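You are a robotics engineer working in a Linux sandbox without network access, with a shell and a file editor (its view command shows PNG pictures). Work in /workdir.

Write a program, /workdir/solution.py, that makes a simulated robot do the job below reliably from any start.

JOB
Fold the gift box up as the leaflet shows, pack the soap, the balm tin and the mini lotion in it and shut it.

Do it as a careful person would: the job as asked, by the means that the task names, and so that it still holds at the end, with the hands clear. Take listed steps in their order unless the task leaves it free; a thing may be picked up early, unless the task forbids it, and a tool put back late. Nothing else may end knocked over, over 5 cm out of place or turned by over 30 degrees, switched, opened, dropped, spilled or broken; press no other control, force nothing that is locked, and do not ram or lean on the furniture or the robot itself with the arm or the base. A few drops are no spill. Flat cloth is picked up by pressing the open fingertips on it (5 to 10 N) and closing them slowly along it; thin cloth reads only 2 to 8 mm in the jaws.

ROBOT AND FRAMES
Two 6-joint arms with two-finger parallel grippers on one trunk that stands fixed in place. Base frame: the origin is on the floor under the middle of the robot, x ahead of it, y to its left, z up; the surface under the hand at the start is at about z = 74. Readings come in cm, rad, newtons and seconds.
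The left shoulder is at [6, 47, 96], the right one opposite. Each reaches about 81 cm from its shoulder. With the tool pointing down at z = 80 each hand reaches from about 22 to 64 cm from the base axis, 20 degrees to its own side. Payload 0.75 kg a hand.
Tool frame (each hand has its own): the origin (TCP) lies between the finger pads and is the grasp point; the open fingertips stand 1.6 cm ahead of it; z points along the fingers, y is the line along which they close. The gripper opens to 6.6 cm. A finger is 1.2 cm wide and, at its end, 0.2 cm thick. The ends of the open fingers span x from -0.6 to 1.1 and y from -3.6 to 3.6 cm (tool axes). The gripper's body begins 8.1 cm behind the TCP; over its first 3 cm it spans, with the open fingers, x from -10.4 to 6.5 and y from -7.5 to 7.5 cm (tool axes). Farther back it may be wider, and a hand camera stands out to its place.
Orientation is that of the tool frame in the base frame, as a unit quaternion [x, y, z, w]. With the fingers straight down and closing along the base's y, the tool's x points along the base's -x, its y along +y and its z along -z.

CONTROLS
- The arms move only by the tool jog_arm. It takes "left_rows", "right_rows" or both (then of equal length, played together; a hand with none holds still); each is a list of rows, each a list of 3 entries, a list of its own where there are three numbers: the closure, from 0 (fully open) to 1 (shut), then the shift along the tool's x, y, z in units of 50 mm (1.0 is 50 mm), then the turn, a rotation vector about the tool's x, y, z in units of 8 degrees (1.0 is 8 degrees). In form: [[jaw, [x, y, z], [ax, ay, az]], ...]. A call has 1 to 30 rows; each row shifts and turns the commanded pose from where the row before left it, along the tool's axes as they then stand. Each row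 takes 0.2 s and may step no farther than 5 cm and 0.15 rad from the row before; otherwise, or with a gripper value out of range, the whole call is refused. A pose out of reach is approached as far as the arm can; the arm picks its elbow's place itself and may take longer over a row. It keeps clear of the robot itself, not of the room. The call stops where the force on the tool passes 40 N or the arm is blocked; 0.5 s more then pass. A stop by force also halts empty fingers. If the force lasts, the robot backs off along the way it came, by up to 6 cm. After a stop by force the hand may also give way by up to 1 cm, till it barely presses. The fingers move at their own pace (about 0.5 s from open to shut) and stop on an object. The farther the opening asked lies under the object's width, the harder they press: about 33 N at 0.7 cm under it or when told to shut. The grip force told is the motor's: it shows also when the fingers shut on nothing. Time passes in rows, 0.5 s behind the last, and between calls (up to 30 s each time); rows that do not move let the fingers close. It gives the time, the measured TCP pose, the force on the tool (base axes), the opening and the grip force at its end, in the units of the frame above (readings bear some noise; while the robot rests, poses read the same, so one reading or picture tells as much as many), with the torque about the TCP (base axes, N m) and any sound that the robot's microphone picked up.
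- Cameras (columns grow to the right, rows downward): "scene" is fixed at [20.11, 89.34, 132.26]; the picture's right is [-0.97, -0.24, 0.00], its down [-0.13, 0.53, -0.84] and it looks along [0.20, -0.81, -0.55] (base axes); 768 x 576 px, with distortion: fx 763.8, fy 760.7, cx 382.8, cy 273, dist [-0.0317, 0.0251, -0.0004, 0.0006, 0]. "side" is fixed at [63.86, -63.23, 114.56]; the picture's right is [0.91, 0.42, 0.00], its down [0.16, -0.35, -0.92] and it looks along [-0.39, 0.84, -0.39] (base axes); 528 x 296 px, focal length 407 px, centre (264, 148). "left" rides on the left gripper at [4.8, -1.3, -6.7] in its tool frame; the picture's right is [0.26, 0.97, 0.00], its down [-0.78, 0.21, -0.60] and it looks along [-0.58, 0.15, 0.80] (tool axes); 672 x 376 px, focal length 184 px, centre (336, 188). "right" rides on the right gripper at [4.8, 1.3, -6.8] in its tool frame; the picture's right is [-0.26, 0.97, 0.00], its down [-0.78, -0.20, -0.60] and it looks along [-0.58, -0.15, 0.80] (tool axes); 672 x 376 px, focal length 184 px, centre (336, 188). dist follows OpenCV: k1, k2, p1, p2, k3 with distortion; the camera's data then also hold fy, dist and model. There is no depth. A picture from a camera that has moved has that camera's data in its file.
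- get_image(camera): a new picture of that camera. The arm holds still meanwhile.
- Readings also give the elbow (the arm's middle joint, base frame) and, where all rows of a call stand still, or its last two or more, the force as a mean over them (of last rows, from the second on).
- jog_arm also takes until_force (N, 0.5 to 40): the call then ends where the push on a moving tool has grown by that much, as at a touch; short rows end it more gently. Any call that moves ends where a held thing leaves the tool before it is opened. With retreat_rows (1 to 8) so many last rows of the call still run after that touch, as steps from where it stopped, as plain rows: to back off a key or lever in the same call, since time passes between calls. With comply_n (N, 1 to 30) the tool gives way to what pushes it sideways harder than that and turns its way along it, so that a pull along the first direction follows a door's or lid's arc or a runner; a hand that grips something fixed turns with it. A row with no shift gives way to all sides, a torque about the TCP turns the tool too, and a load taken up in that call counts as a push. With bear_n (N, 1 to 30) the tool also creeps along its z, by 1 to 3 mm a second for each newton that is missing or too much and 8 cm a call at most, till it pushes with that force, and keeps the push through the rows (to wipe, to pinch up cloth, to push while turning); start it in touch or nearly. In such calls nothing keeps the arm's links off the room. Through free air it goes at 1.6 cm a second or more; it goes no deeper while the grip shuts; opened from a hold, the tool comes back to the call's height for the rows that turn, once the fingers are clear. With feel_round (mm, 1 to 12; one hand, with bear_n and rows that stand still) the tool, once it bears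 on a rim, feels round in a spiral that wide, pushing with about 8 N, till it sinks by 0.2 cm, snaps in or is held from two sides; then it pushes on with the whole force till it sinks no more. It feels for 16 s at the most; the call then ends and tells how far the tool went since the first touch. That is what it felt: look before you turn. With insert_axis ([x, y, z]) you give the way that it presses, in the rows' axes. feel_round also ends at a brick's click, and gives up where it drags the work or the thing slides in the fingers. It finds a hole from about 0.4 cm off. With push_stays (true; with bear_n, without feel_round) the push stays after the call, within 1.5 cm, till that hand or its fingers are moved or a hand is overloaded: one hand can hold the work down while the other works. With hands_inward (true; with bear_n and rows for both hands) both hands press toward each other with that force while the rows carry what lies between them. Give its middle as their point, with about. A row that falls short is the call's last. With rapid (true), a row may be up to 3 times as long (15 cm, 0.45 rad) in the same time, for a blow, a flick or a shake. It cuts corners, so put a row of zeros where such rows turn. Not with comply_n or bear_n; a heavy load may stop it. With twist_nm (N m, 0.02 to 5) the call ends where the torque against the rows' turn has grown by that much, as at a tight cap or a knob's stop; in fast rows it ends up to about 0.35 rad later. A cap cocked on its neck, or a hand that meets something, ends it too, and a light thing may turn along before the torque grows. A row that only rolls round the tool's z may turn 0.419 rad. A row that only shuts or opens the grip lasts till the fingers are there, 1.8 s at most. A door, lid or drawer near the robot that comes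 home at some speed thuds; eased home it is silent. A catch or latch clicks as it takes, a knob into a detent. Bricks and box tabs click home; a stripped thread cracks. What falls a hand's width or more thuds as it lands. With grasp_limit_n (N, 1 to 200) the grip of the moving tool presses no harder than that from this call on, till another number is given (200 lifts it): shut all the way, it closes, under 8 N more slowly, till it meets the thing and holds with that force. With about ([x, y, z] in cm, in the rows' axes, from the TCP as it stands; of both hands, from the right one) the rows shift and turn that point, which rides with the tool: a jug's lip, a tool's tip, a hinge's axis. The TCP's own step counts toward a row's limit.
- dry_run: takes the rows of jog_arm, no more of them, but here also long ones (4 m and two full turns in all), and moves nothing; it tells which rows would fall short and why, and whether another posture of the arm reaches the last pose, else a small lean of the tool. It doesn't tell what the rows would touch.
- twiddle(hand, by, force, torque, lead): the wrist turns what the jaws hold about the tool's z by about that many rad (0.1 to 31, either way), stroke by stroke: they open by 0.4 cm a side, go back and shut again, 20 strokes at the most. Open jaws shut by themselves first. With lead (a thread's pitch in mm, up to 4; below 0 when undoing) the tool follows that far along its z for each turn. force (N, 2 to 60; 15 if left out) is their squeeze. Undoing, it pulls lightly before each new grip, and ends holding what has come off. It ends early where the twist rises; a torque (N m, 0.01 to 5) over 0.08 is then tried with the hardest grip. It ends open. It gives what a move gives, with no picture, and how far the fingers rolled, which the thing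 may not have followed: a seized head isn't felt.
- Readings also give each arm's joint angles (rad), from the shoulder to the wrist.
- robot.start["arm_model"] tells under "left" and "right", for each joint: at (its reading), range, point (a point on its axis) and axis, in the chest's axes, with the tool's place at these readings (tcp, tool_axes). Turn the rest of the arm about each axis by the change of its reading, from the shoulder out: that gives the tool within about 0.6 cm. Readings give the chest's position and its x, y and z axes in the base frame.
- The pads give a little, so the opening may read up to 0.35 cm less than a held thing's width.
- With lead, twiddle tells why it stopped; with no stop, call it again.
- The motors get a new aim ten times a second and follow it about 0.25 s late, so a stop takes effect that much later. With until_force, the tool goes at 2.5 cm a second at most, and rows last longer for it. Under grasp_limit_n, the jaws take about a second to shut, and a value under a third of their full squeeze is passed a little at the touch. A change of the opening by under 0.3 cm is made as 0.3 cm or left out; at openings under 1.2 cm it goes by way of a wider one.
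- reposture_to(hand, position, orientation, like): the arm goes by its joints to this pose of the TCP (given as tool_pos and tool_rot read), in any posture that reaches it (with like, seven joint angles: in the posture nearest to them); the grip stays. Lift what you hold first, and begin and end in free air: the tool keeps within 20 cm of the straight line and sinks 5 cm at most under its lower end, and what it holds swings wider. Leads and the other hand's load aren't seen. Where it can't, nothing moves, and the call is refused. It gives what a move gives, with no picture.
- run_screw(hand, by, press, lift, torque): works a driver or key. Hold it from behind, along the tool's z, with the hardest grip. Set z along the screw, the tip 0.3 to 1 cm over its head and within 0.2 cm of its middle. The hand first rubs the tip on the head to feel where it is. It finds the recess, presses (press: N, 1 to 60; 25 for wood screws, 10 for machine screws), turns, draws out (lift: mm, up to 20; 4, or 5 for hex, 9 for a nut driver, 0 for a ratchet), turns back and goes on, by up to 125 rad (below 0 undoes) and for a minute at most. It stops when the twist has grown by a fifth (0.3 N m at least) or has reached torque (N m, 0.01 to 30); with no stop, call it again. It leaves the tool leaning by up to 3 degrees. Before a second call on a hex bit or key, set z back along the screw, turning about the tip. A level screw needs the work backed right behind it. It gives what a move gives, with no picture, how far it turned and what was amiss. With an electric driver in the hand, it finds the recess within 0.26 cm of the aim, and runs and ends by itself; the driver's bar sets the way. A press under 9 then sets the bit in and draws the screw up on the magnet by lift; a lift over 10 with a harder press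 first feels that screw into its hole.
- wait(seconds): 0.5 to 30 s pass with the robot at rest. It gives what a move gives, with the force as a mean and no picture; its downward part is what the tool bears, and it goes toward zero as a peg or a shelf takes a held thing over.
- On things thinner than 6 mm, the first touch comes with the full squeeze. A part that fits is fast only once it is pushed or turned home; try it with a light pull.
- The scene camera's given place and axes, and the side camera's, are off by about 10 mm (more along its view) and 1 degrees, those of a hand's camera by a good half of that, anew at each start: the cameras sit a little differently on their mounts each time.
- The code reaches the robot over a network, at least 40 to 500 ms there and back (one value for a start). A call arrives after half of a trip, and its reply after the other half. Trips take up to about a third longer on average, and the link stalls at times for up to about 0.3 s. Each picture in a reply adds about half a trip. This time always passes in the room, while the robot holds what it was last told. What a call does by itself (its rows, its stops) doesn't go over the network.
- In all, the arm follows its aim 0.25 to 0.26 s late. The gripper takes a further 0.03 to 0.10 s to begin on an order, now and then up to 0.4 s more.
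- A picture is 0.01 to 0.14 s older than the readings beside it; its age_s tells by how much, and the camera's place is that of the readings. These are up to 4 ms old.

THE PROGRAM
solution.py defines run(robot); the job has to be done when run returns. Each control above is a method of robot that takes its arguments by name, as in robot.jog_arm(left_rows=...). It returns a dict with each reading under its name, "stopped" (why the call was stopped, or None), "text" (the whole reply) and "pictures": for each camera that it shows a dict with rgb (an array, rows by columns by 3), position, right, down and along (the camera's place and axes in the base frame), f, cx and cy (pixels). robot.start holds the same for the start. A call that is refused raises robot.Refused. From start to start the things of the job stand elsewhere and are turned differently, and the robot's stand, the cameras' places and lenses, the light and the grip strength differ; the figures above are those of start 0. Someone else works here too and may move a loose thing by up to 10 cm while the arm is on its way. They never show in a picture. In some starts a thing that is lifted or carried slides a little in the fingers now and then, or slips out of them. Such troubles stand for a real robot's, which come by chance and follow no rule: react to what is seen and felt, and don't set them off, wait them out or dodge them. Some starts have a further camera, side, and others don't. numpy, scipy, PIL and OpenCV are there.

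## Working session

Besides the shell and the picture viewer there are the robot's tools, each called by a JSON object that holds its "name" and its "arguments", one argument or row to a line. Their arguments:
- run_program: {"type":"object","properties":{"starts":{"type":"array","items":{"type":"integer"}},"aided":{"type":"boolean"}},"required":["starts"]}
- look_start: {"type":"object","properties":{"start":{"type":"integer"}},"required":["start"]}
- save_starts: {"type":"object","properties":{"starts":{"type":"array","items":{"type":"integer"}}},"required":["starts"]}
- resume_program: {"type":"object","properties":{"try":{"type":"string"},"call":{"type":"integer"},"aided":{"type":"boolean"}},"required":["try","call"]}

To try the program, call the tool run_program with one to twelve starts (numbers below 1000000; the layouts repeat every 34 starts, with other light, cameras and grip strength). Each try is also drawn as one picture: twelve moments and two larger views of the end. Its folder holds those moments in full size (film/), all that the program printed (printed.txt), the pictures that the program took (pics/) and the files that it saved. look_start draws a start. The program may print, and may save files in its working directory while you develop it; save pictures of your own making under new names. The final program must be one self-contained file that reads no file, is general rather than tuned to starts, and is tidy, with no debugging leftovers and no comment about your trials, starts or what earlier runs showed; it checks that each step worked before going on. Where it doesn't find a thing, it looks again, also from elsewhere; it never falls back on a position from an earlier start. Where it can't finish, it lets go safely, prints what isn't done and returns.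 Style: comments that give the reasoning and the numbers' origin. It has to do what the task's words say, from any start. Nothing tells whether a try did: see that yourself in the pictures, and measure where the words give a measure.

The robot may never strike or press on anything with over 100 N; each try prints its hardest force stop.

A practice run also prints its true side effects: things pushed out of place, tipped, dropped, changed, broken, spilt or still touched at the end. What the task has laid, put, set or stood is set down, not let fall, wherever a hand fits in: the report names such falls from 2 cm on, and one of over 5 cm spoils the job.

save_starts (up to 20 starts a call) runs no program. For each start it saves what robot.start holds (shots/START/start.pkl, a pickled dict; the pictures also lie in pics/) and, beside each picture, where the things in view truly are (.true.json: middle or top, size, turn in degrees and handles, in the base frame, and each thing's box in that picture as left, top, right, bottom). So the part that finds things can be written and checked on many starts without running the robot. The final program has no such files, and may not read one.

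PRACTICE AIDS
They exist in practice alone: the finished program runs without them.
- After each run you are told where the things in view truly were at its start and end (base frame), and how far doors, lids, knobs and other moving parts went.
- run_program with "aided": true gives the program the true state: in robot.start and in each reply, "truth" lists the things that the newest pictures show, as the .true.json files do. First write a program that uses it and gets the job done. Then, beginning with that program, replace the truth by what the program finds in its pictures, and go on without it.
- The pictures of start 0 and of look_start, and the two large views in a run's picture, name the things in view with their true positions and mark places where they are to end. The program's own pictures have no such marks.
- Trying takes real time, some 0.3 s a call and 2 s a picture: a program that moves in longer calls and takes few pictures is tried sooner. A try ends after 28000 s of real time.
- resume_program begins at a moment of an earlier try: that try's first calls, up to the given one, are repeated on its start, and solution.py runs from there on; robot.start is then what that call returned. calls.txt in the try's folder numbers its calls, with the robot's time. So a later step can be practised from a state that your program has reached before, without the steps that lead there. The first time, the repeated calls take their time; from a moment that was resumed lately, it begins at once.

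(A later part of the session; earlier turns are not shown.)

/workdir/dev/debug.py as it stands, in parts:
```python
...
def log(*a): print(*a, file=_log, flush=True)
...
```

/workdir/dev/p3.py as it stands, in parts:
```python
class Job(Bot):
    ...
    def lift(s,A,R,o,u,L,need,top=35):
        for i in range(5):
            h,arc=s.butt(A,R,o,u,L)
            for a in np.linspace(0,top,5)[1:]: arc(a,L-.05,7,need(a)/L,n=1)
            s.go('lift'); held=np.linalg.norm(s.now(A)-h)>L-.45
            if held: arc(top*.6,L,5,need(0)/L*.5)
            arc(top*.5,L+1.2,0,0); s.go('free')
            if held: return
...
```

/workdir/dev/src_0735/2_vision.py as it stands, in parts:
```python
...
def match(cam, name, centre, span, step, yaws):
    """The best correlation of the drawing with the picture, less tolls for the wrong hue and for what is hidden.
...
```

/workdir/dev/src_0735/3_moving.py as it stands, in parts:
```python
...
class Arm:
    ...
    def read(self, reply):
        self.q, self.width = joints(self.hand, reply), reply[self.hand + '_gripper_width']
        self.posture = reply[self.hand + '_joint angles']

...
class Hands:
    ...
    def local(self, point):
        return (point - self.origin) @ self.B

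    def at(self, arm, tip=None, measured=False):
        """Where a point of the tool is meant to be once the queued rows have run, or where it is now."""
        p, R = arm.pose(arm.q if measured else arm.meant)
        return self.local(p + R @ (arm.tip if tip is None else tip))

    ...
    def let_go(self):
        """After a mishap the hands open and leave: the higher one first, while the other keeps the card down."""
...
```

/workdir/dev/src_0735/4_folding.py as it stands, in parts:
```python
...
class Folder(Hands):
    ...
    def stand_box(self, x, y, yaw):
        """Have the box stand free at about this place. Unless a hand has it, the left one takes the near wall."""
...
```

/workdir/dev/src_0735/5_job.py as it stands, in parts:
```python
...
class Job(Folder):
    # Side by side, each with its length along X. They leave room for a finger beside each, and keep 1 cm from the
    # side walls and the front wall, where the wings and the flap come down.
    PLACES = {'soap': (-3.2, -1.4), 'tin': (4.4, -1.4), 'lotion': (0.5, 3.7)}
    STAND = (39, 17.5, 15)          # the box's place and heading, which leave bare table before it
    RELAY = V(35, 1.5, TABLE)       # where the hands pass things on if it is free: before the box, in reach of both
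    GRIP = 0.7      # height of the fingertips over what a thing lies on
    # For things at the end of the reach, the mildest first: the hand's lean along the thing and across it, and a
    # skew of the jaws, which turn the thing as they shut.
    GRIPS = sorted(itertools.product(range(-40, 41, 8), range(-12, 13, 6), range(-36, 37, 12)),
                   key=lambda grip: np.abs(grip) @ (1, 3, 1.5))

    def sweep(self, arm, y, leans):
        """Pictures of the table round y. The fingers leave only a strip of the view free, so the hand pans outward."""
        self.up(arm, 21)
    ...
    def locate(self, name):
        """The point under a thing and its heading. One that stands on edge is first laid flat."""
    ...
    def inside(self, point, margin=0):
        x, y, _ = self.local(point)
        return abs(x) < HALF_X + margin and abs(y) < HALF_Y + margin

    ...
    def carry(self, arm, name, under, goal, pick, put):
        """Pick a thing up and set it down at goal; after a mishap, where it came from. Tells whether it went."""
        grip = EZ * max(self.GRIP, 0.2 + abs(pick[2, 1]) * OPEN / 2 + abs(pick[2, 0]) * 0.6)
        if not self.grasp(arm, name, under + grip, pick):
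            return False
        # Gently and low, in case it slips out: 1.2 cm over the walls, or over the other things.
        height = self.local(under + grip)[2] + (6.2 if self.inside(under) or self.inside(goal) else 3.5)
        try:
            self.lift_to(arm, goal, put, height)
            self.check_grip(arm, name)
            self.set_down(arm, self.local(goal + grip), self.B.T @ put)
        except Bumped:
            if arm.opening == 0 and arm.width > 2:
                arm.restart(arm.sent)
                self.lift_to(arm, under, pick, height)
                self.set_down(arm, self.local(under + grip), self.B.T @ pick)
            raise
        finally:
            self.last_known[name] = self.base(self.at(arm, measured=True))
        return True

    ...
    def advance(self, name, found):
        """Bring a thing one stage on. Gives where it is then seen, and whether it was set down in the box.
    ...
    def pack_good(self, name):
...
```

```bash
cd /workdir; ls runs/*/log.txt | wc -l; grep -l "pack lotion" runs/*/log.txt | wc -l; grep -H "carry.*left the tool\|carry.*BUMPED" runs/*/log.txt | sed 's/ | .*stopped in/ stopped in/; s/the commanded.*//; s/runs.//; s/.log.txt//' | cut -c1-170; cat runs/116_start275/printed.txt; sed -n 296,312p runs/116_start275/calls.txt | cut -c1-220
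```

```text
227
132
064_start108:#366 lift_to<carry r 3.0,-25.5,5.0 e 10.6,-11.8,0.0 F 2,1,-0 w0.00 stopped in row 5 (right hand): the held thing left the tool; 
067_start127:#346 lift_to<carry r -8.6,-12.8,4.7 e -0.6,0.3,-0.3 F -5,-3,1 w0.00 stopped in row 7 (right hand): the held thing left the tool; 
071_start138:#303 lift_to<carry l -6.2,-9.3,6.7 e -10.6,-7.9,-0.2 F 0,-1,-1 w0.00 stopped in row 8 (left hand): the held thing left the tool; 
071_start146:#343 lift_to<carry l -7.7,-8.3,6.7 e -8.2,-12.1,-0.2 F 0,-0,-0 w0.00 stopped in row 7 (left hand): the held thing left the tool; 
074_start146:#359 _lt<carry l -10.4,-12.2,6.4 e -5.1,-7.4,-0.5 F -0,2,-0 w0.00 stopped in row 7 (left hand): the held thing left the tool; 
081_start203:#334 lift_to<carry r 3.8,-25.5,4.7 e 11.6,-11.6,-0.2 F -4,-2,-0 w0.00 stopped in row 10 (right hand): the held thing left the tool; 
088_start200:#283 lift_to<carry l -4.8,-9.3,6.9 e -1.6,-8.0,-0.0 F 0,-1,-1 w0.00 stopped in row 7 (left hand): the held thing left the tool; 
091_start217:#336 lift_to<carry l -6.4,-12.5,6.6 e -10.8,-11.2,-0.3 F -1,4,-0 w0.00 stopped in row 5 (left hand): the held thing left the tool; 
091_start219:#335 lift_to<carry l -1.1,-8.7,6.8 e -5.6,-7.2,-0.1 F 0,-1,0 w0.00 stopped in row 10 (left hand): the held thing left the tool; 
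100_start228:#337 lift_to<carry r -7.3,-22.8,5.0 e -0.2,-9.3,0.1 F 0,0,0 w0.00 stopped in row 5 (right hand): the held thing left the tool; 
103_start246:#336 lift_to<carry r 7.1,-28.3,4.2 e 15.2,-14.3,-0.9 F -5,-2,0 w0.00 stopped in row 6 (right hand): the held thing left the tool; 
103_start250:#317 lift_to<carry l -3.0,-1.2,6.8 e 0.2,-0.0,-0.1 F 1,-2,-2 w0.00 stopped in row 14 (left hand): the held thing left the tool; 
104_start250:#286 lift_to<carry l -3.0,-1.1,6.8 e 0.3,0.1,-0.1 F -1,2,0 w0.00 stopped in row 14 (left hand): the held thing left the tool; 
105_start240:#335 lift_to<carry l -10.4,-9.8,6.3 e -14.8,-8.5,-1.5 F -1,1,-1 w0.00 stopped in row 3 (left hand): the held thing left the tool; 
109_start256:#363 lift_to<carry r -5.4,-42.6,5.2 e 1.6,-28.3,0.2 F 1,0,-1 w0.00 stopped in row 5 (right hand): the held thing left the tool; 
109_start257:#325 lift_to<carry l 2.6,-4.3,6.8 e -1.8,-2.9,-0.0 F 0,-1,0 w0.00 stopped in row 15 (left hand): the held thing left the tool; 
109_start258:#342 lift_to<carry l -7.0,-11.6,6.5 e -3.7,-10.1,-0.4 F 1,-0,1 w0.00 stopped in row 6 (left hand): the held thing left the tool; 
116_start275:#302 lift_to<carry l -3.0,-1.6,6.9 e 0.2,-0.2,0.1 F 1,-1,-1 w0.00 stopped in row 10 (left hand): the held thing left the tool; 
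116_start279:#261 lift_to<carry r -6.3,-37.9,5.0 e 2.0,-23.7,0.0 F 3,0,-0 w0.00 stopped in row 7 (right hand): the held thing left the tool; 
finished
296 686.9 s get_image
297 687.6 s get_image
298 687.8 s get_image
299 689.5 s jog_arm
300 690.4 s jog_arm
301 692.1 s jog_arm
302 695.6 s jog_arm
303 696.9 s jog_arm
304 698.4 s jog_arm
305 699.3 s reposture_to
306 700.9 s jog_arm
307 703.4 s jog_arm
308 704.3 s reposture_to
309 708.4 s jog_arm
310 708.5 s get_image
311 708.8 s get_image
312 710.7 s jog_arm
```

View /workdir/runs/116_start275/film.png

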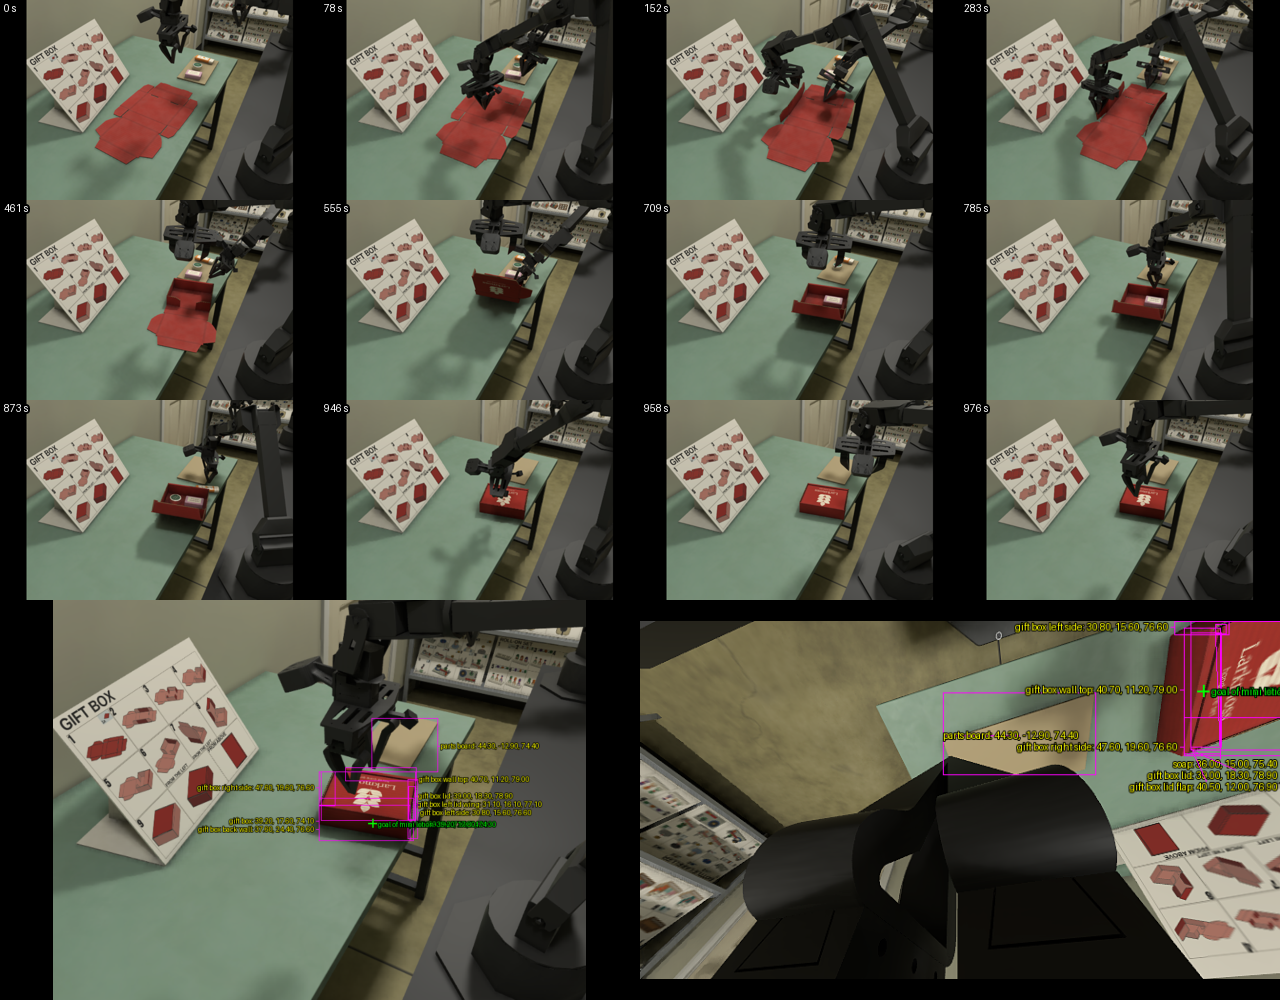

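```bash
cd /workdir; for r in 103_start250 104_start250 109_start257; do echo "== $r"; grep -A22 "lift_to<carry.*left the tool" runs/$r/log.txt | sed 's/ | \(-\?[0-9.]*,-\?[0-9.]*,-\?[0-9.]*\) .*wt=[0-9?]*/ | \1/' | grep -v "let_go\|sweep<\|views<" | cut -c1-170; done; ls runs/104_start250 | grep -v pkl
```

```text
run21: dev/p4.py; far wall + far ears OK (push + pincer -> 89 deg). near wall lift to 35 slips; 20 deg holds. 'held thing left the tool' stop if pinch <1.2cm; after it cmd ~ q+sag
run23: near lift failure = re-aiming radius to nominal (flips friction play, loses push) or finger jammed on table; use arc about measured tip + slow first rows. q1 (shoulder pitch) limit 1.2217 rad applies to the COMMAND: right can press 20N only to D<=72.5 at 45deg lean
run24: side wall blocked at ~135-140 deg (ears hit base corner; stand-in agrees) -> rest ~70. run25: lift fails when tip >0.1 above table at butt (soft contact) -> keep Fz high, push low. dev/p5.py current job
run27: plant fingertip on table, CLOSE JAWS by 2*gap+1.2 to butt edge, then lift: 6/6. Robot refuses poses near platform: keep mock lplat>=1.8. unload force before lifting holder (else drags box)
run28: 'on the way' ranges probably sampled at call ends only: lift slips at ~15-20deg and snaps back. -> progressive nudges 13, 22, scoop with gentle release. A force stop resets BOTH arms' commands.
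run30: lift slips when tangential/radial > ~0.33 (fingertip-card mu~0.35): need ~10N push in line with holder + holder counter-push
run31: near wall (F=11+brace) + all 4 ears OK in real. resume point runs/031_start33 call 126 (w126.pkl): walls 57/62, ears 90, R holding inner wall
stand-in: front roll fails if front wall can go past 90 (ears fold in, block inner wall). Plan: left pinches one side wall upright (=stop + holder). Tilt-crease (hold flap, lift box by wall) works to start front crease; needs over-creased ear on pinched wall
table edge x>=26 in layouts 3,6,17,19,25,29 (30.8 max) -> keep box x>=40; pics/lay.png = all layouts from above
run32: rest 85 seen after 143 max; run33: dwell does NOT raise set (checking why)
== 103_start250
#317 lift_to<carry l -3.0,-1.2,6.8 e 0.2,-0.0,-0.1 F 1,-2,-2 w0.00 | -0.0,0.1,-0.0 stopped in row 14 (left hand): the held thing left the tool; the commanded pose is now 
#326 LOOK LSLSLS at 39.7,16.9,13.9 fw=91 wt=88 iw=92 bw=36 f=57 fs=89 ffe=90 fbe=87 gw=87 ns=89 nfe=90 nbe=87 nw=85  | 0.1,-0.1,0.1
#336 BODY soap n4 sc 0.81 37.6,14.5,75.5 T0 | 37.4,14.6,75.4 T0
#340 FIND soap left span 1.2 z 74.4 none | 37.4,14.6,75.4 yaw 13.0 T0
#340 BODY soap n1 sc 0.97 37.6,14.6,75.5 T0 | 37.4,14.6,75.4 T0
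#345 grasp<carry l -2.5,-1.4,1.1 e 0.1,0.1,-0.0 F 0,1,7 w4.72 | -0.1,0.2,0.1  
#346 lift_to<carry l -3.1,-0.9,7.1 e 0.2,0.2,-0.2 F 3,-4,-2 w4.72 | -0.1,0.2,0.1  
#349 set_down<carry l -3.4,-1.1,1.1 e -0.1,0.0,0.1 F -0,2,10 w4.72 | -0.1,0.2,0.1  
#350 set_down<carry l -3.5,-1.1,9.8 e -0.2,0.1,-0.2 F -0,0,-2 w5.63 | -0.1,0.2,0.1  
#353 FIND soap left span 1.2 z 74.3 36.5,14.9,74.3 yaw 16 | 36.6,14.9,75.4 yaw 15.0 T0
-- #353 t=774 pack tin
#356 FIND tin right span 26 z 74.8 44.5,-19.5,74.8 yaw -8 | 44.4,-19.7,75.8 yaw -77.0 T0
#365 FIND tin right span 1.2 z 74.8 44.5,-19.5,74.8 yaw -8 | 44.4,-19.7,75.8 yaw -77.0 T0
== 104_start250
#286 lift_to<carry l -3.0,-1.1,6.8 e 0.3,0.1,-0.1 F -1,2,0 w0.00 | -0.1,0.1,-0.1 stopped in row 14 (left hand): the held thing left the tool; the commanded pose is now th
#295 LOOK LSLSLS at 39.6,17.3,14.0 fw=91 wt=88 iw=92 bw=36 f=57 fs=89 ffe=90 fbe=87 gw=87 ns=89 nfe=90 nbe=87 nw=85  | 0.1,-0.1,-0.0
#305 BODY soap n4 sc 0.86 37.5,14.1,75.5 T5 | 37.4,14.3,75.4 T0
#310 shove<advance l -2.9,-4.4,9.8 e 0.2,0.3,-0.2 F -0,0,-3 w1.99 | 0.3,-0.1,-1.0  
#313 LOOK LSLSLS at 39.9,17.2,12.5 fw=91 wt=88 iw=92 bw=37 f=57 fs=89 ffe=90 fbe=87 gw=87 ns=89 nfe=90 nbe=87 nw=85  | -0.0,-0.0,0.5
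#323 BODY soap n4 sc 0.77 37.3,16.1,75.7 T3 | 37.2,16.1,75.4 T0
#327 FIND soap left span 1.2 z 74.6 37.1,16.0,74.6 yaw 12 | 37.2,16.1,75.4 yaw 11.0 T0
#332 grasp<carry l -3.2,-0.2,1.1 e -0.1,0.2,-0.1 F -0,2,4 w4.70 | -0.1,0.1,0.5  
#333 lift_to<carry l -8.4,-14.0,7.3 e -0.1,0.1,-0.1 F -2,6,-1 w4.70 | -0.1,0.1,0.5  
#336 set_down<carry l -8.3,-14.2,1.0 e -0.1,-0.0,0.3 F -2,4,8 w4.70 | -0.1,0.1,0.5  
#337 set_down<carry l -8.1,-14.3,9.9 e 0.1,-0.1,-0.1 F 1,0,-2 w5.61 | -0.1,0.1,0.5  
== 109_start257
#325 lift_to<carry l 2.6,-4.3,6.8 e -1.8,-2.9,-0.0 F 0,-1,0 w0.00 | -0.1,-0.0,0.8 stopped in row 15 (left hand): the held thing left the tool; the commanded pose is now t
#334 LOOK LSLSLS at 38.9,16.7,13.2 fw=90 wt=88 iw=92 bw=39 f=56 fs=89 ffe=90 fbe=87 gw=86 ns=89 nfe=90 nbe=86 nw=88  | -0.1,-0.1,0.8
#344 FIND soap left span 15 z 74.8 36.4,14.8,74.8 yaw 13 | 36.4,14.7,75.4 yaw 14.0 T0
#344 BODY tin n4 sc 0.80 43.6,3.4,75.5 T22 | 43.7,3.5,75.0 T180
#348 FIND tin left span 1.2 z 74.5 none | 43.7,3.5,75.0 yaw 23.0 T180
#348 BODY tin n1 sc 0.94 43.5,3.4,75.5 T0 | 43.7,3.5,75.0 T180
#350 CHECK Sl!Sl!Sl!
#353 grasp<carry l 1.6,-13.8,1.1 e 0.1,0.1,-0.1 F 3,-1,7 w4.52 | -0.1,-0.0,0.8  
#354 lift_to<carry l 4.3,-1.5,7.2 e -0.1,-0.2,-0.2 F 3,-4,-2 w4.52 | -0.1,-0.0,0.8  
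#357 set_down<carry l 4.5,-1.3,1.4 e 0.1,0.1,0.4 F -5,6,16 w4.52 | -0.1,-0.0,0.8  
#358 set_down<carry l 4.6,-1.5,9.8 e 0.2,-0.1,-0.2 F -1,-0,-2 w5.42 | -0.1,-0.1,0.8  
#360 CHECK SLSLSl!
#361 FIND tin left span 1.2 z 74.3 none | 43.6,16.4,75.3 yaw 96.0 T180
#361 BODY tin n1 sc 0.96 43.8,16.4,75.3 T0 | 43.6,16.4,75.3 T180
-- #361 t=756 pack lotion
calls.txt
film
film.png
log.txt
pics
printed.txt
solution.py
```

```bash
cd /workdir; python3 - <<'EOF'
import glob,re,numpy as np
rows=[]
for f in sorted(glob.glob('runs/*/log.txt')):
    if int(f[5:8])<81: continue
    L=open(f).read().split('\n'); g=None
    for l in L:
        m=re.match(r'#(\d+) (grasp<carry|carry<\w+|lift_to<carry|set_down<carry) ([lr]) (\S+) e (\S+) F (\S+)(?: w(\S+))?',l)
        if not m: continue
        p,e,F=[np.array(m[i].split(','),float) for i in (4,5,6)]
        if m[2].startswith(('grasp','carry')): g=(p,m[7]); lift=None
        elif m[2].startswith('lift'): lift=(p,e)
        elif g and lift and p[2]<3 and m[3]=='l' and abs(p[1])<6:
            rows.append((f[5:-8],m[1],g[1],g[0][2],lift[0][2],lift[1][2],p[2],e[2],F[2]))
A=np.array([r[3:] for r in rows]); print(len(A))
for n,c in zip('grasp_z lift_z lift_e set_z set_e F'.split(),A.T): print(n,np.percentile(c,[0,2,10,50,90,98,100]).round(2))
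d=A[:,1]-A[:,0]; print('raised',np.percentile(d,[0,2,10,50,90,98,100]).round(2))
d=A[:,3]-A[:,0]-.27; print('slid',np.percentile(d,[0,2,10,50,90,98,100]).round(2))
for r,x in zip(rows,d):
    if x>0.35: print(r)
EOF
```

```text
300
grasp_z [0.2 0.3 0.4 0.6 0.8 1.1 1.4]
lift_z [6.3 6.5 6.6 6.7 7.  7.3 7.6]
lift_e [-0.6 -0.4 -0.3 -0.2  0.1  0.2  0.4]
set_z [0.5 0.7 0.8 0.9 1.1 1.4 1.8]
set_e [-0.5  -0.3  -0.2  -0.1   0.11  0.4   0.7 ]
F [-1.    0.    1.    4.    8.1  13.02 21.  ]
raised [5.4 5.7 5.9 6.2 6.5 6.6 6.9]
slid [-0.27 -0.17 -0.07  0.03  0.23  0.33  0.53]
('081_start204', '468', '3.57', np.float64(0.2), np.float64(6.8), np.float64(-0.1), np.float64(1.0), np.float64(0.0), np.float64(5.0))
('100_start237', '357', '3.60', np.float64(0.5), np.float64(6.9), np.float64(-0.0), np.float64(1.2), np.float64(0.2), np.float64(3.0))
('100_start238', '365', '3.61', np.float64(0.5), np.float64(6.8), np.float64(-0.0), np.float64(1.2), np.float64(0.2), np.float64(8.0))
('109_start260', '280', '4.71', np.float64(0.5), np.float64(7.0), np.float64(0.1), np.float64(1.2), np.float64(0.1), np.float64(5.0))
('109_start263', '376', '3.59', np.float64(0.5), np.float64(7.0), np.float64(0.1), np.float64(1.3), np.float64(0.3), np.float64(8.0))
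('115_start274', '385', '3.61', np.float64(0.4), np.float64(6.5), np.float64(-0.3), np.float64(1.1), np.float64(0.2), np.float64(10.0))
```

```bash
cd /workdir; python3 - <<'EOF'
s=open('src/5_job.py').read()
s=s.replace("""        # Gently and low, in case it slips out: 1.2 cm over the walls, or over the other things.
        height = self.local(under + grip)[2] + (6.2 if self.inside(under) or self.inside(goal) else 3.5)
""","""        # Gently and low, in case it slips out: just over the walls, which are 5.1 high, or over the other things.
        height = self.at(arm, measured=True)[2] + (self.RAISE if self.inside(under) or self.inside(goal) else 3.5)
""").replace("    GRIP = 0.7 ","    RAISE = 5.8\n    GRIP = 0.7 ")
open('src/5_job.py','w').write(s)
EOF
cat > dev/x_one.py <<'EOF'

Job.RAISE = 5.8
def _pack(s): s.pack_good('soap')
Job.pack = _pack
EOF
ls runs/116_start275/w*.pkl; dev/mk runs/116_start275/w266.pkl stop=shut dev/x_one.py
```

```text
runs/116_start275/w0.pkl
runs/116_start275/w106.pkl
runs/116_start275/w130.pkl
runs/116_start275/w144.pkl
runs/116_start275/w153.pkl
runs/116_start275/w162.pkl
runs/116_start275/w171.pkl
runs/116_start275/w190.pkl
runs/116_start275/w209.pkl
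runs/116_start275/w226.pkl
runs/116_start275/w240.pkl
runs/116_start275/w252.pkl
runs/116_start275/w266.pkl
runs/116_start275/w361.pkl
runs/116_start275/w399.pkl
runs/116_start275/w40.pkl
runs/116_start275/w439.pkl
runs/116_start275/w443.pkl
runs/116_start275/w464.pkl
runs/116_start275/w49.pkl
runs/116_start275/w58.pkl
runs/116_start275/w82.pkl
```

{"name": "resume_program", "arguments": {
  "try": "runs/116_start275",
  "call": 266,
  "aided": true
}}

```text
start 275: the program ran to its end; ended at 837 s after 119 calls; force stops 0; side effects: none; picture: runs/117_start275/film.png
truly, at the start (base frame, cm): gift box middle [48.3, 24.7, 74.1], turned -3.0 degrees; soap middle [43.9, -4.1, 75.9], turned 8.0 degrees; gift box inside top [48.3, 24.9, 74.3], turned -3.0 degrees; balm tin middle [45.3, -12.8, 75.8], turned -8.0 degrees; mini lotion middle [44.6, -21.7, 75.9], turned 87.0 degrees; gift box left side middle [37.2, 25.2, 74.1], turned to 0.0 degrees (shut 90.0, open 0.0); gift box left back ear middle [37.7, 34.5, 74.1], turned to 0.0 degrees (shut 90.0, open 0.0); gift box back wall middle [48.7, 34.0, 74.1], turned to -0.0 degrees (shut 90.0, open 0.0); gift box left front ear middle [36.8, 15.7, 74.1], turned to -0.0 degrees (shut 90.0, open 0.0); gift box front wall middle [47.8, 15.4, 74.1], turned to -0.0 degrees (shut 90.0, open 0.0); gift box left lid wing middle [39.2, 43.6, 74.1], turned to 0.0 degrees (shut 90.0, open 0.0); gift box wall top middle [47.7, 12.6, 74.1], turned to -0.0 degrees (shut 90.0, open 0.0); gift box lid middle [49.1, 42.8, 74.1], turned to -0.0 degrees (shut 90.0, open 0.0); gift box inner wall middle [47.6, 10.0, 74.1], turned to 0.0 degrees (shut 90.0, open 0.0); gift box right side middle [59.3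, 24.2, 74.1], turned to 0.0 degrees (shut 90.0, open 0.0); parts board middle [44.3, -12.9, 74.4], turned 2.0 degrees
truly, at the end (base frame, cm): gift box middle [39.1, 17.2, 74.1], turned 13.0 degrees; soap middle [36.2, 15.1, 75.4], turned 14.0 degrees; gift box inside top [39.0, 17.4, 74.3], turned 13.0 degrees; balm tin middle [45.3, -12.8, 75.8], turned -8.0 degrees; mini lotion middle [44.6, -21.7, 75.9], turned 87.0 degrees; gift box wall top middle [40.6, 10.8, 79.0], turned to 88.5 degrees (shut 90.0, open 0.0); gift box inner wall middle [40.5, 11.2, 76.6], turned to 90.7 degrees (shut 90.0, open 0.0); gift box left front ear middle [35.0, 9.5, 76.6], turned to 89.6 degrees (shut 90.0, open 0.0); gift box left side middle [30.6, 15.2, 76.6], turned to 89.2 degrees (shut 90.0, open 0.0); gift box front wall middle [40.7, 10.5, 76.6], turned to 89.4 degrees (shut 90.0, open 0.0); gift box left back ear middle [31.7, 22.4, 76.6], turned to 86.9 degrees (shut 90.0, open 0.0); gift box right front ear middle [46.2, 12.1, 76.6], turned to 89.6 degrees (shut 90.0, open 0.0); gift box back wall middle [37.1, 25.8, 75.7], turned to 39.8 degrees (shut 90.0, open 0.0); gift box right side middle [47.5, 19.2, 76.6], turned to 89.2 degrees (shut 90.0, open 0.0); gift box right back ear middle [43.4, 25.1, 76.6], turned to 86.7 degrees (shut 90.0, open 0.0); gift box left lid wing middle [27.6, 29.6, 82.9], turned to 85.4 degrees (shut 90.0, open 0.0)
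truly, parts that move: gift box left side turns from 90 (shut) to 0 (open) degrees: 0 at the start, 0 to 144.2 on the way, 89.2 at the end; gift box left back ear turns from 90 (shut) to 0 (open) degrees: 0 at the start, -22.6 to 150.5 on the way, 86.9 at the end; gift box back wall turns from 90 (shut) to 0 (open) degrees: -0 at the start, -1.3 to 44.6 on the way, 39.8 at the end; gift box left front ear turns from 90 (shut) to 0 (open) degrees: -0 at the start, -22.7 to 150.7 on the way, 89.6 at the end; gift box front wall turns from 90 (shut) to 0 (open) degrees: -0 at the start, -3.1 to 90.2 on the way, 89.4 at the end; gift box left lid wing turns from 90 (shut) to 0 (open) degrees: 0 at the start, 0 to 143.1 on the way, 85.4 at the end; gift box wall top turns from 90 (shut) to 0 (open) degrees: -0 at the start, -0.2 to 97.4 on the way, 88.5 at the end; gift box lid turns from 90 (shut) to 0 (open) degrees: -0 at the start, -1.5 to 10.8 on the way, -0.4 at the end
finished
```

```bash
cd /workdir; cat > dev/pl <<'EOF'
#!/bin/bash
sed 's/ | \(-\?[0-9.]*,-\?[0-9.]*,-\?[0-9.]*\) .*wt=[0-9?]*/ | \1/' $1/log.txt | grep -v "let_go\|sweep<\|views<" | cut -c1-150
EOF
chmod +x dev/pl; dev/pl runs/117_start275
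```

```text
== #266 t=644 pack
-- #266 t=644 pack soap
-- #266 t=644 try: the box does not stay in place
#267 slide<act2 r -3.8,-7.1,2.5 e 0.7,-0.3,0.8 F -3,-6,4 w0.85 g31 | 0.6,-0.9,0.0  
#268 act2<stand_box r -7.6,-6.3,9.0 e -0.1,0.4,0.0 F 2,2,-2 w2.55 | 0.1,-1.2,-2.0  
#271 LOOK LSLSLS at 39.0,16.6,12.9 fw=90 wt=88 iw=92 bw=36 l=6 f=55 fs=89 ffe=90 fbe=87 gw=85 ns=89 nfe=90 nbe=88 nw=86 OFF l+6 | 0.0,-0.3,0.1
#274 FIND soap right span 26 z 74.8 43.6,-4.8,74.8 yaw 8 | 43.9,-5.0,75.9 yaw 8.0 T0
#280 FIND tin right span 15 z 74.8 45.1,-13.5,74.8 yaw -8 | 45.3,-13.7,75.8 yaw -8.0 T0
#283 FIND soap right span 1.2 z 74.8 none | 43.9,-5.0,75.9 yaw 8.0 T0
#283 BODY soap n1 sc 0.89 43.9,-4.7,75.9 T0 | 43.9,-5.0,75.9 T0
#286 grasp<carry r -0.2,-22.0,1.3 e -0.3,-0.2,-0.2 F -1,-1,2 w4.70 | 0.0,-0.3,0.1  
#287 lift_to<carry r -8.8,-12.5,3.8 e -0.7,0.1,-1.0 F 5,5,-2 w4.70 | 0.0,-0.3,0.1  
#290 set_down<carry r -7.9,-12.5,0.6 e 0.2,0.1,-0.1 F 1,0,1 w4.70 | 0.0,-0.3,0.1  
#291 set_down<carry r -7.8,-12.6,9.9 e 0.3,0.0,-0.1 F 1,-0,-2 w5.62 | 0.0,-0.3,0.1  
#292 FIND soap right span 1.2 z 74.0 34.0,2.5,74.0 yaw 20 | 34.2,2.2,75.1 yaw 21.0 T0
#296 FIND soap left span 1.2 z 74.0 34.0,2.5,74.0 yaw 20 | 34.2,2.2,75.1 yaw 21.0 T0
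#301 grasp<carry l -8.1,-12.5,0.6 e 0.1,0.1,-0.0 F -0,2,5 w4.70 | 0.0,-0.2,0.0  
#302 lift_to<carry l -3.2,-1.7,6.3 e 0.1,-0.3,-0.1 F 1,-1,0 w0.00 | 0.0,-0.2,0.0 stopped in row 10 (left hand): the held thing left the tool; the comm
#311 LOOK LSLSLS at 39.0,16.7,12.8 fw=90 wt=88 iw=92 bw=39 f=57 fs=89 ffe=90 fbe=87 gw=85 ns=89 nfe=90 nbe=88 nw=86  | 0.1,-0.2,0.2
#321 BODY soap n4 sc 0.84 36.5,13.9,75.6 T11 | 36.5,13.8,75.4 T0
#327 FIND tin right span 15 z 74.8 45.1,-13.5,74.8 yaw -8 | 45.3,-13.7,75.8 yaw -8.0 T0
#332 shove<advance l -2.7,-4.5,10.0 e 0.3,0.2,0.0 F 0,0,-3 w2.04 | 0.1,-0.4,1.2  
#335 LOOK LSLSLS at 39.0,16.5,13.2 fw=90 wt=88 iw=92 bw=39 f=57 fs=89 ffe=90 fbe=87 gw=85 ns=89 nfe=90 nbe=88 nw=86  | 0.1,-0.3,0.8
#345 BODY soap n4 sc 0.83 36.2,15.2,75.7 T13 | 36.3,15.2,75.4 T0
#351 FIND tin right span 15 z 74.8 45.1,-13.5,74.8 yaw -8 | 45.3,-13.7,75.8 yaw -8.0 T0
#353 over<advance l -3.1,-0.7,9.6 e -0.1,-0.1,1.3 F -1,3,0 | 0.1,-0.3,0.8  
#355 FIND soap left span 1.2 z 74.6 36.1,15.3,74.6 yaw 13 | 36.3,15.2,75.4 yaw 14.0 T0
#360 grasp<carry l -3.3,-0.2,0.9 e -0.2,0.3,-0.4 F -1,3,3 w4.74 | 0.0,-0.2,0.8  
#361 lift_to<carry l -7.9,-12.6,6.7 e 0.2,-0.2,0.1 F -2,5,-1 w4.74 | 0.0,-0.2,0.8  
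#364 set_down<carry l -8.3,-12.3,0.6 e -0.1,0.1,-0.0 F 1,-1,6 w4.74 | 0.0,-0.2,0.8  
#365 set_down<carry l -8.4,-12.3,9.5 e -0.3,0.1,-0.5 F -0,-0,-1 w5.62 | 0.0,-0.1,-0.2  
#368 FIND soap left span 1.2 z 74.0 34.2,2.6,74.0 yaw 0 | 34.4,2.3,75.1 yaw 2.0 T0
#372 FIND soap left span 1.2 z 74.0 none | 34.4,2.3,75.1 yaw 2.0 T0
#372 BODY soap n1 sc 0.82 34.4,2.7,75.1 T0 | 34.4,2.3,75.1 T0
#377 grasp<carry l -7.7,-12.3,0.5 e -0.0,0.1,-0.2 F -0,2,3 w4.70 | 0.0,-0.2,0.0  
#378 lift_to<carry l -3.3,-1.4,6.0 e -0.1,-0.0,-0.3 F 2,-2,-3 w4.70 | 0.0,-0.2,0.0  
#381 set_down<carry l -3.1,-1.3,0.8 e 0.1,0.2,-0.1 F 0,-0,3 w4.70 | 0.0,-0.2,0.0  
#382 set_down<carry l -3.2,-1.3,9.8 e 0.0,0.1,-0.2 F -0,-1,-1 w5.62 | 0.0,-0.2,0.0  
#385 FIND soap left span 1.2 z 74.3 36.2,14.5,74.3 yaw 13 | 36.2,14.2,75.4 yaw 14.0 T0
FINISHED t=836 0.0,-0.2,0.3 bw=40 fbe=87 ffe=90 fs=89 gw=86? f=59? fw=89 iw=91 nbe=87 nfe=90 ns=89 nw=85 wt=88
```

```bash
cd /workdir; cat > dev/x_one.py <<'EOF'

Job.RAISE = 5.8
def _pack(s):
    found = None
    s.stand_box(*s.STAND)
    try:
        for _ in range(2): found, boxed = s.advance('soap', found or s.locate('soap'))
    except Bumped: s.let_go()
Job.pack = _pack
EOF
dev/mk runs/116_start275/w266.pkl stop=shut dev/x_one.py
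```

```text
(no output)
```

{"name": "resume_program", "arguments": {
  "try": "runs/116_start275",
  "call": 266,
  "aided": true
}}

```text
start 275: the program ran to its end; ended at 699 s after 43 calls; force stops 0; side effects: none; picture: runs/118_start275/film.png
truly, at the start (base frame, cm): gift box middle [48.3, 24.7, 74.1], turned -3.0 degrees; soap middle [43.9, -4.1, 75.9], turned 8.0 degrees; gift box inside top [48.3, 24.9, 74.3], turned -3.0 degrees; balm tin middle [45.3, -12.8, 75.8], turned -8.0 degrees; mini lotion middle [44.6, -21.7, 75.9], turned 87.0 degrees; gift box left side middle [37.2, 25.2, 74.1], turned to 0.0 degrees (shut 90.0, open 0.0); gift box left back ear middle [37.7, 34.5, 74.1], turned to 0.0 degrees (shut 90.0, open 0.0); gift box back wall middle [48.7, 34.0, 74.1], turned to -0.0 degrees (shut 90.0, open 0.0); gift box left front ear middle [36.8, 15.7, 74.1], turned to -0.0 degrees (shut 90.0, open 0.0); gift box front wall middle [47.8, 15.4, 74.1], turned to -0.0 degrees (shut 90.0, open 0.0); gift box left lid wing middle [39.2, 43.6, 74.1], turned to 0.0 degrees (shut 90.0, open 0.0); gift box wall top middle [47.7, 12.6, 74.1], turned to -0.0 degrees (shut 90.0, open 0.0); gift box lid middle [49.1, 42.8, 74.1], turned to -0.0 degrees (shut 90.0, open 0.0); gift box inner wall middle [47.6, 10.0, 74.1], turned to 0.0 degrees (shut 90.0, open 0.0); gift box right side middle [59.3, 24.2, 74.1], turned to 0.0 degrees (shut 90.0, open 0.0); parts board middle [44.3, -12.9, 74.4], turned 2.0 degrees
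truly, at the end (base frame, cm): gift box middle [39.0, 17.2, 74.1], turned 14.0 degrees; soap middle [36.2, 15.2, 75.4], turned 14.0 degrees; gift box inside top [38.9, 17.4, 74.3], turned 14.0 degrees; balm tin middle [45.3, -12.8, 75.8], turned -8.0 degrees; mini lotion middle [44.6, -21.7, 75.9], turned 87.0 degrees; gift box wall top middle [40.5, 10.8, 79.0], turned to 88.7 degrees (shut 90.0, open 0.0); gift box inner wall middle [40.4, 11.2, 76.6], turned to 90.4 degrees (shut 90.0, open 0.0); gift box left side middle [30.5, 15.2, 76.6], turned to 89.2 degrees (shut 90.0, open 0.0); gift box left front ear middle [34.9, 9.5, 76.6], turned to 89.6 degrees (shut 90.0, open 0.0); gift box front wall middle [40.6, 10.5, 76.6], turned to 89.4 degrees (shut 90.0, open 0.0); gift box left back ear middle [31.6, 22.3, 76.6], turned to 87.1 degrees (shut 90.0, open 0.0); gift box right front ear middle [46.1, 12.2, 76.6], turned to 89.6 degrees (shut 90.0, open 0.0); gift box back wall middle [36.9, 25.7, 75.7], turned to 40.1 degrees (shut 90.0, open 0.0); gift box right side middle [47.4, 19.3, 76.6], turned to 89.2 degrees (shut 90.0, open 0.0); gift box right back ear middle [43.2, 25.2, 76.6], turned to 86.9 degrees (shut 90.0, open 0.0); gift box left lid wing middle [27.4, 29.4, 82.9], turned to 85.4 degrees (shut 90.0, open 0.0)
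truly, parts that move: gift box left side turns from 90 (shut) to 0 (open) degrees: 0 at the start, 0 to 89.2 on the way, 89.2 at the end; gift box left back ear turns from 90 (shut) to 0 (open) degrees: 0 at the start, 0 to 87.1 on the way, 87.1 at the end; gift box back wall turns from 90 (shut) to 0 (open) degrees: -0 at the start, -0 to 40.1 on the way, 40.1 at the end; gift box left front ear turns from 90 (shut) to 0 (open) degrees: -0 at the start, -0 to 89.6 on the way, 89.6 at the end; gift box front wall turns from 90 (shut) to 0 (open) degrees: -0 at the start, -0 to 90.1 on the way, 89.4 at the end; gift box left lid wing turns from 90 (shut) to 0 (open) degrees: 0 at the start, 0 to 85.4 on the way, 85.4 at the end; gift box wall top turns from 90 (shut) to 0 (open) degrees: -0 at the start, -0 to 90.1 on the way, 88.7 at the end; gift box lid turns from 90 (shut) to 0 (open) degrees: -0 at the start, -0 to 0.3 on the way, -0 at the end
finished
```

```bash
cd /workdir; dev/pl runs/118_start275 | tail -4
```

```text
#305 set_down<carry l -3.2,-1.3,0.9 e 0.0,0.1,-0.1 F 1,1,7 w4.70 | 0.0,-0.3,0.9  
#306 set_down<carry l -3.2,-1.3,10.0 e -0.0,0.1,0.0 F 1,-0,-2 w5.62 | 0.0,-0.3,0.9  
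#309 FIND soap left span 1.2 z 74.3 36.1,14.5,74.3 yaw 13 | 36.2,14.3,75.4 yaw 14.0 T0
FINISHED t=698 0.0,-0.2,0.9 bw=40 fbe=87 ffe=90 fs=89 gw=86? f=59? fw=89 iw=90 nbe=87 nfe=90 ns=89 nw=85 wt=89
```

```bash
cd /workdir; head -3 runs/117_start275/calls.txt; wc -l runs/117_start275/calls.txt; printf 'def run(robot):\n    robot.wait(seconds=2)\n' > solution.py
```

```text
1 0.8 s reposture_to
2 2.5 s jog_arm
3 3.4 s reposture_to
385 runs/117_start275/calls.txt
```

{"name": "resume_program", "arguments": {
  "try": "runs/117_start275",
  "call": 302
}}

```text
start 275: the program ran to its end; ended at 696 s after 1 calls; force stops 0; side effects: gift soap is still touched; picture: runs/119_start275/film.png
truly, at the start (base frame, cm): gift box middle [48.3, 24.7, 74.1], turned -3.0 degrees; soap middle [43.9, -4.1, 75.9], turned 8.0 degrees; gift box inside top [48.3, 24.9, 74.3], turned -3.0 degrees; balm tin middle [45.3, -12.8, 75.8], turned -8.0 degrees; mini lotion middle [44.6, -21.7, 75.9], turned 87.0 degrees; gift box left side middle [37.2, 25.2, 74.1], turned to 0.0 degrees (shut 90.0, open 0.0); gift box left back ear middle [37.7, 34.5, 74.1], turned to 0.0 degrees (shut 90.0, open 0.0); gift box back wall middle [48.7, 34.0, 74.1], turned to -0.0 degrees (shut 90.0, open 0.0); gift box left front ear middle [36.8, 15.7, 74.1], turned to -0.0 degrees (shut 90.0, open 0.0); gift box front wall middle [47.8, 15.4, 74.1], turned to -0.0 degrees (shut 90.0, open 0.0); gift box left lid wing middle [39.2, 43.6, 74.1], turned to 0.0 degrees (shut 90.0, open 0.0); gift box wall top middle [47.7, 12.6, 74.1], turned to -0.0 degrees (shut 90.0, open 0.0); gift box lid middle [49.1, 42.8, 74.1], turned to -0.0 degrees (shut 90.0, open 0.0); gift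 box inner wall middle [47.6, 10.0, 74.1], turned to 0.0 degrees (shut 90.0, open 0.0); gift box right side middle [59.3, 24.2, 74.1], turned to 0.0 degrees (shut 90.0, open 0.0); parts board middle [44.3, -12.9, 74.4], turned 2.0 degrees
truly, at the end (base frame, cm): gift box middle [39.1, 17.3, 74.1], turned 13.0 degrees; soap middle [36.3, 14.9, 80.7], turned 13.0 degrees; gift box inside top [39.0, 17.4, 74.3], turned 13.0 degrees; balm tin middle [45.3, -12.8, 75.8], turned -8.0 degrees; mini lotion middle [44.6, -21.7, 75.9], turned 87.0 degrees; gift box wall top middle [40.6, 10.8, 79.0], turned to 88.5 degrees (shut 90.0, open 0.0); gift box inner wall middle [40.5, 11.2, 76.6], turned to 90.6 degrees (shut 90.0, open 0.0); gift box left front ear middle [35.0, 9.5, 76.6], turned to 89.6 degrees (shut 90.0, open 0.0); gift box front wall middle [40.6, 10.5, 76.6], turned to 89.4 degrees (shut 90.0, open 0.0); gift box left side middle [30.6, 15.3, 76.6], turned to 89.2 degrees (shut 90.0, open 0.0); gift box left back ear middle [31.7, 22.4, 76.6], turned to 87.1 degrees (shut 90.0, open 0.0); gift box right front ear middle [46.2, 12.2, 76.6], turned to 89.6 degrees (shut 90.0, open 0.0); gift box back wall middle [37.0, 25.8, 75.7], turned to 39.8 degrees (shut 90.0, open 0.0); gift box right side middle [47.5, 19.3, 76.6], turned to 89.2 degrees (shut 90.0, open 0.0); gift box right back ear middle [43.3, 25.2, 76.6], turned to 86.9 degrees (shut 90.0, open 0.0); gift box left lid wing middle [27.6, 29.6, 82.9], turned to 85.4 degrees (shut 90.0, open 0.0)
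truly, parts that move: gift box left side turns from 90 (shut) to 0 (open) degrees: 0 at the start, 0 to 89.2 on the way, 89.2 at the end; gift box left back ear turns from 90 (shut) to 0 (open) degrees: 0 at the start, 0 to 87.1 on the way, 87.1 at the end; gift box back wall turns from 90 (shut) to 0 (open) degrees: -0 at the start, -0 to 39.9 on the way, 39.8 at the end; gift box left front ear turns from 90 (shut) to 0 (open) degrees: -0 at the start, -0 to 89.6 on the way, 89.6 at the end; gift box front wall turns from 90 (shut) to 0 (open) degrees: -0 at the start, -0 to 90.1 on the way, 89.4 at the end; gift box left lid wing turns from 90 (shut) to 0 (open) degrees: 0 at the start, 0 to 85.4 on the way, 85.4 at the end; gift box wall top turns from 90 (shut) to 0 (open) degrees: -0 at the start, -0 to 90.1 on the way, 88.5 at the end; gift box lid turns from 90 (shut) to 0 (open) degrees: -0 at the start, -0.1 to 0.3 on the way, -0.1 at the end
```

```bash
cd /workdir; dev/mk final
```

```text
(no output)
```

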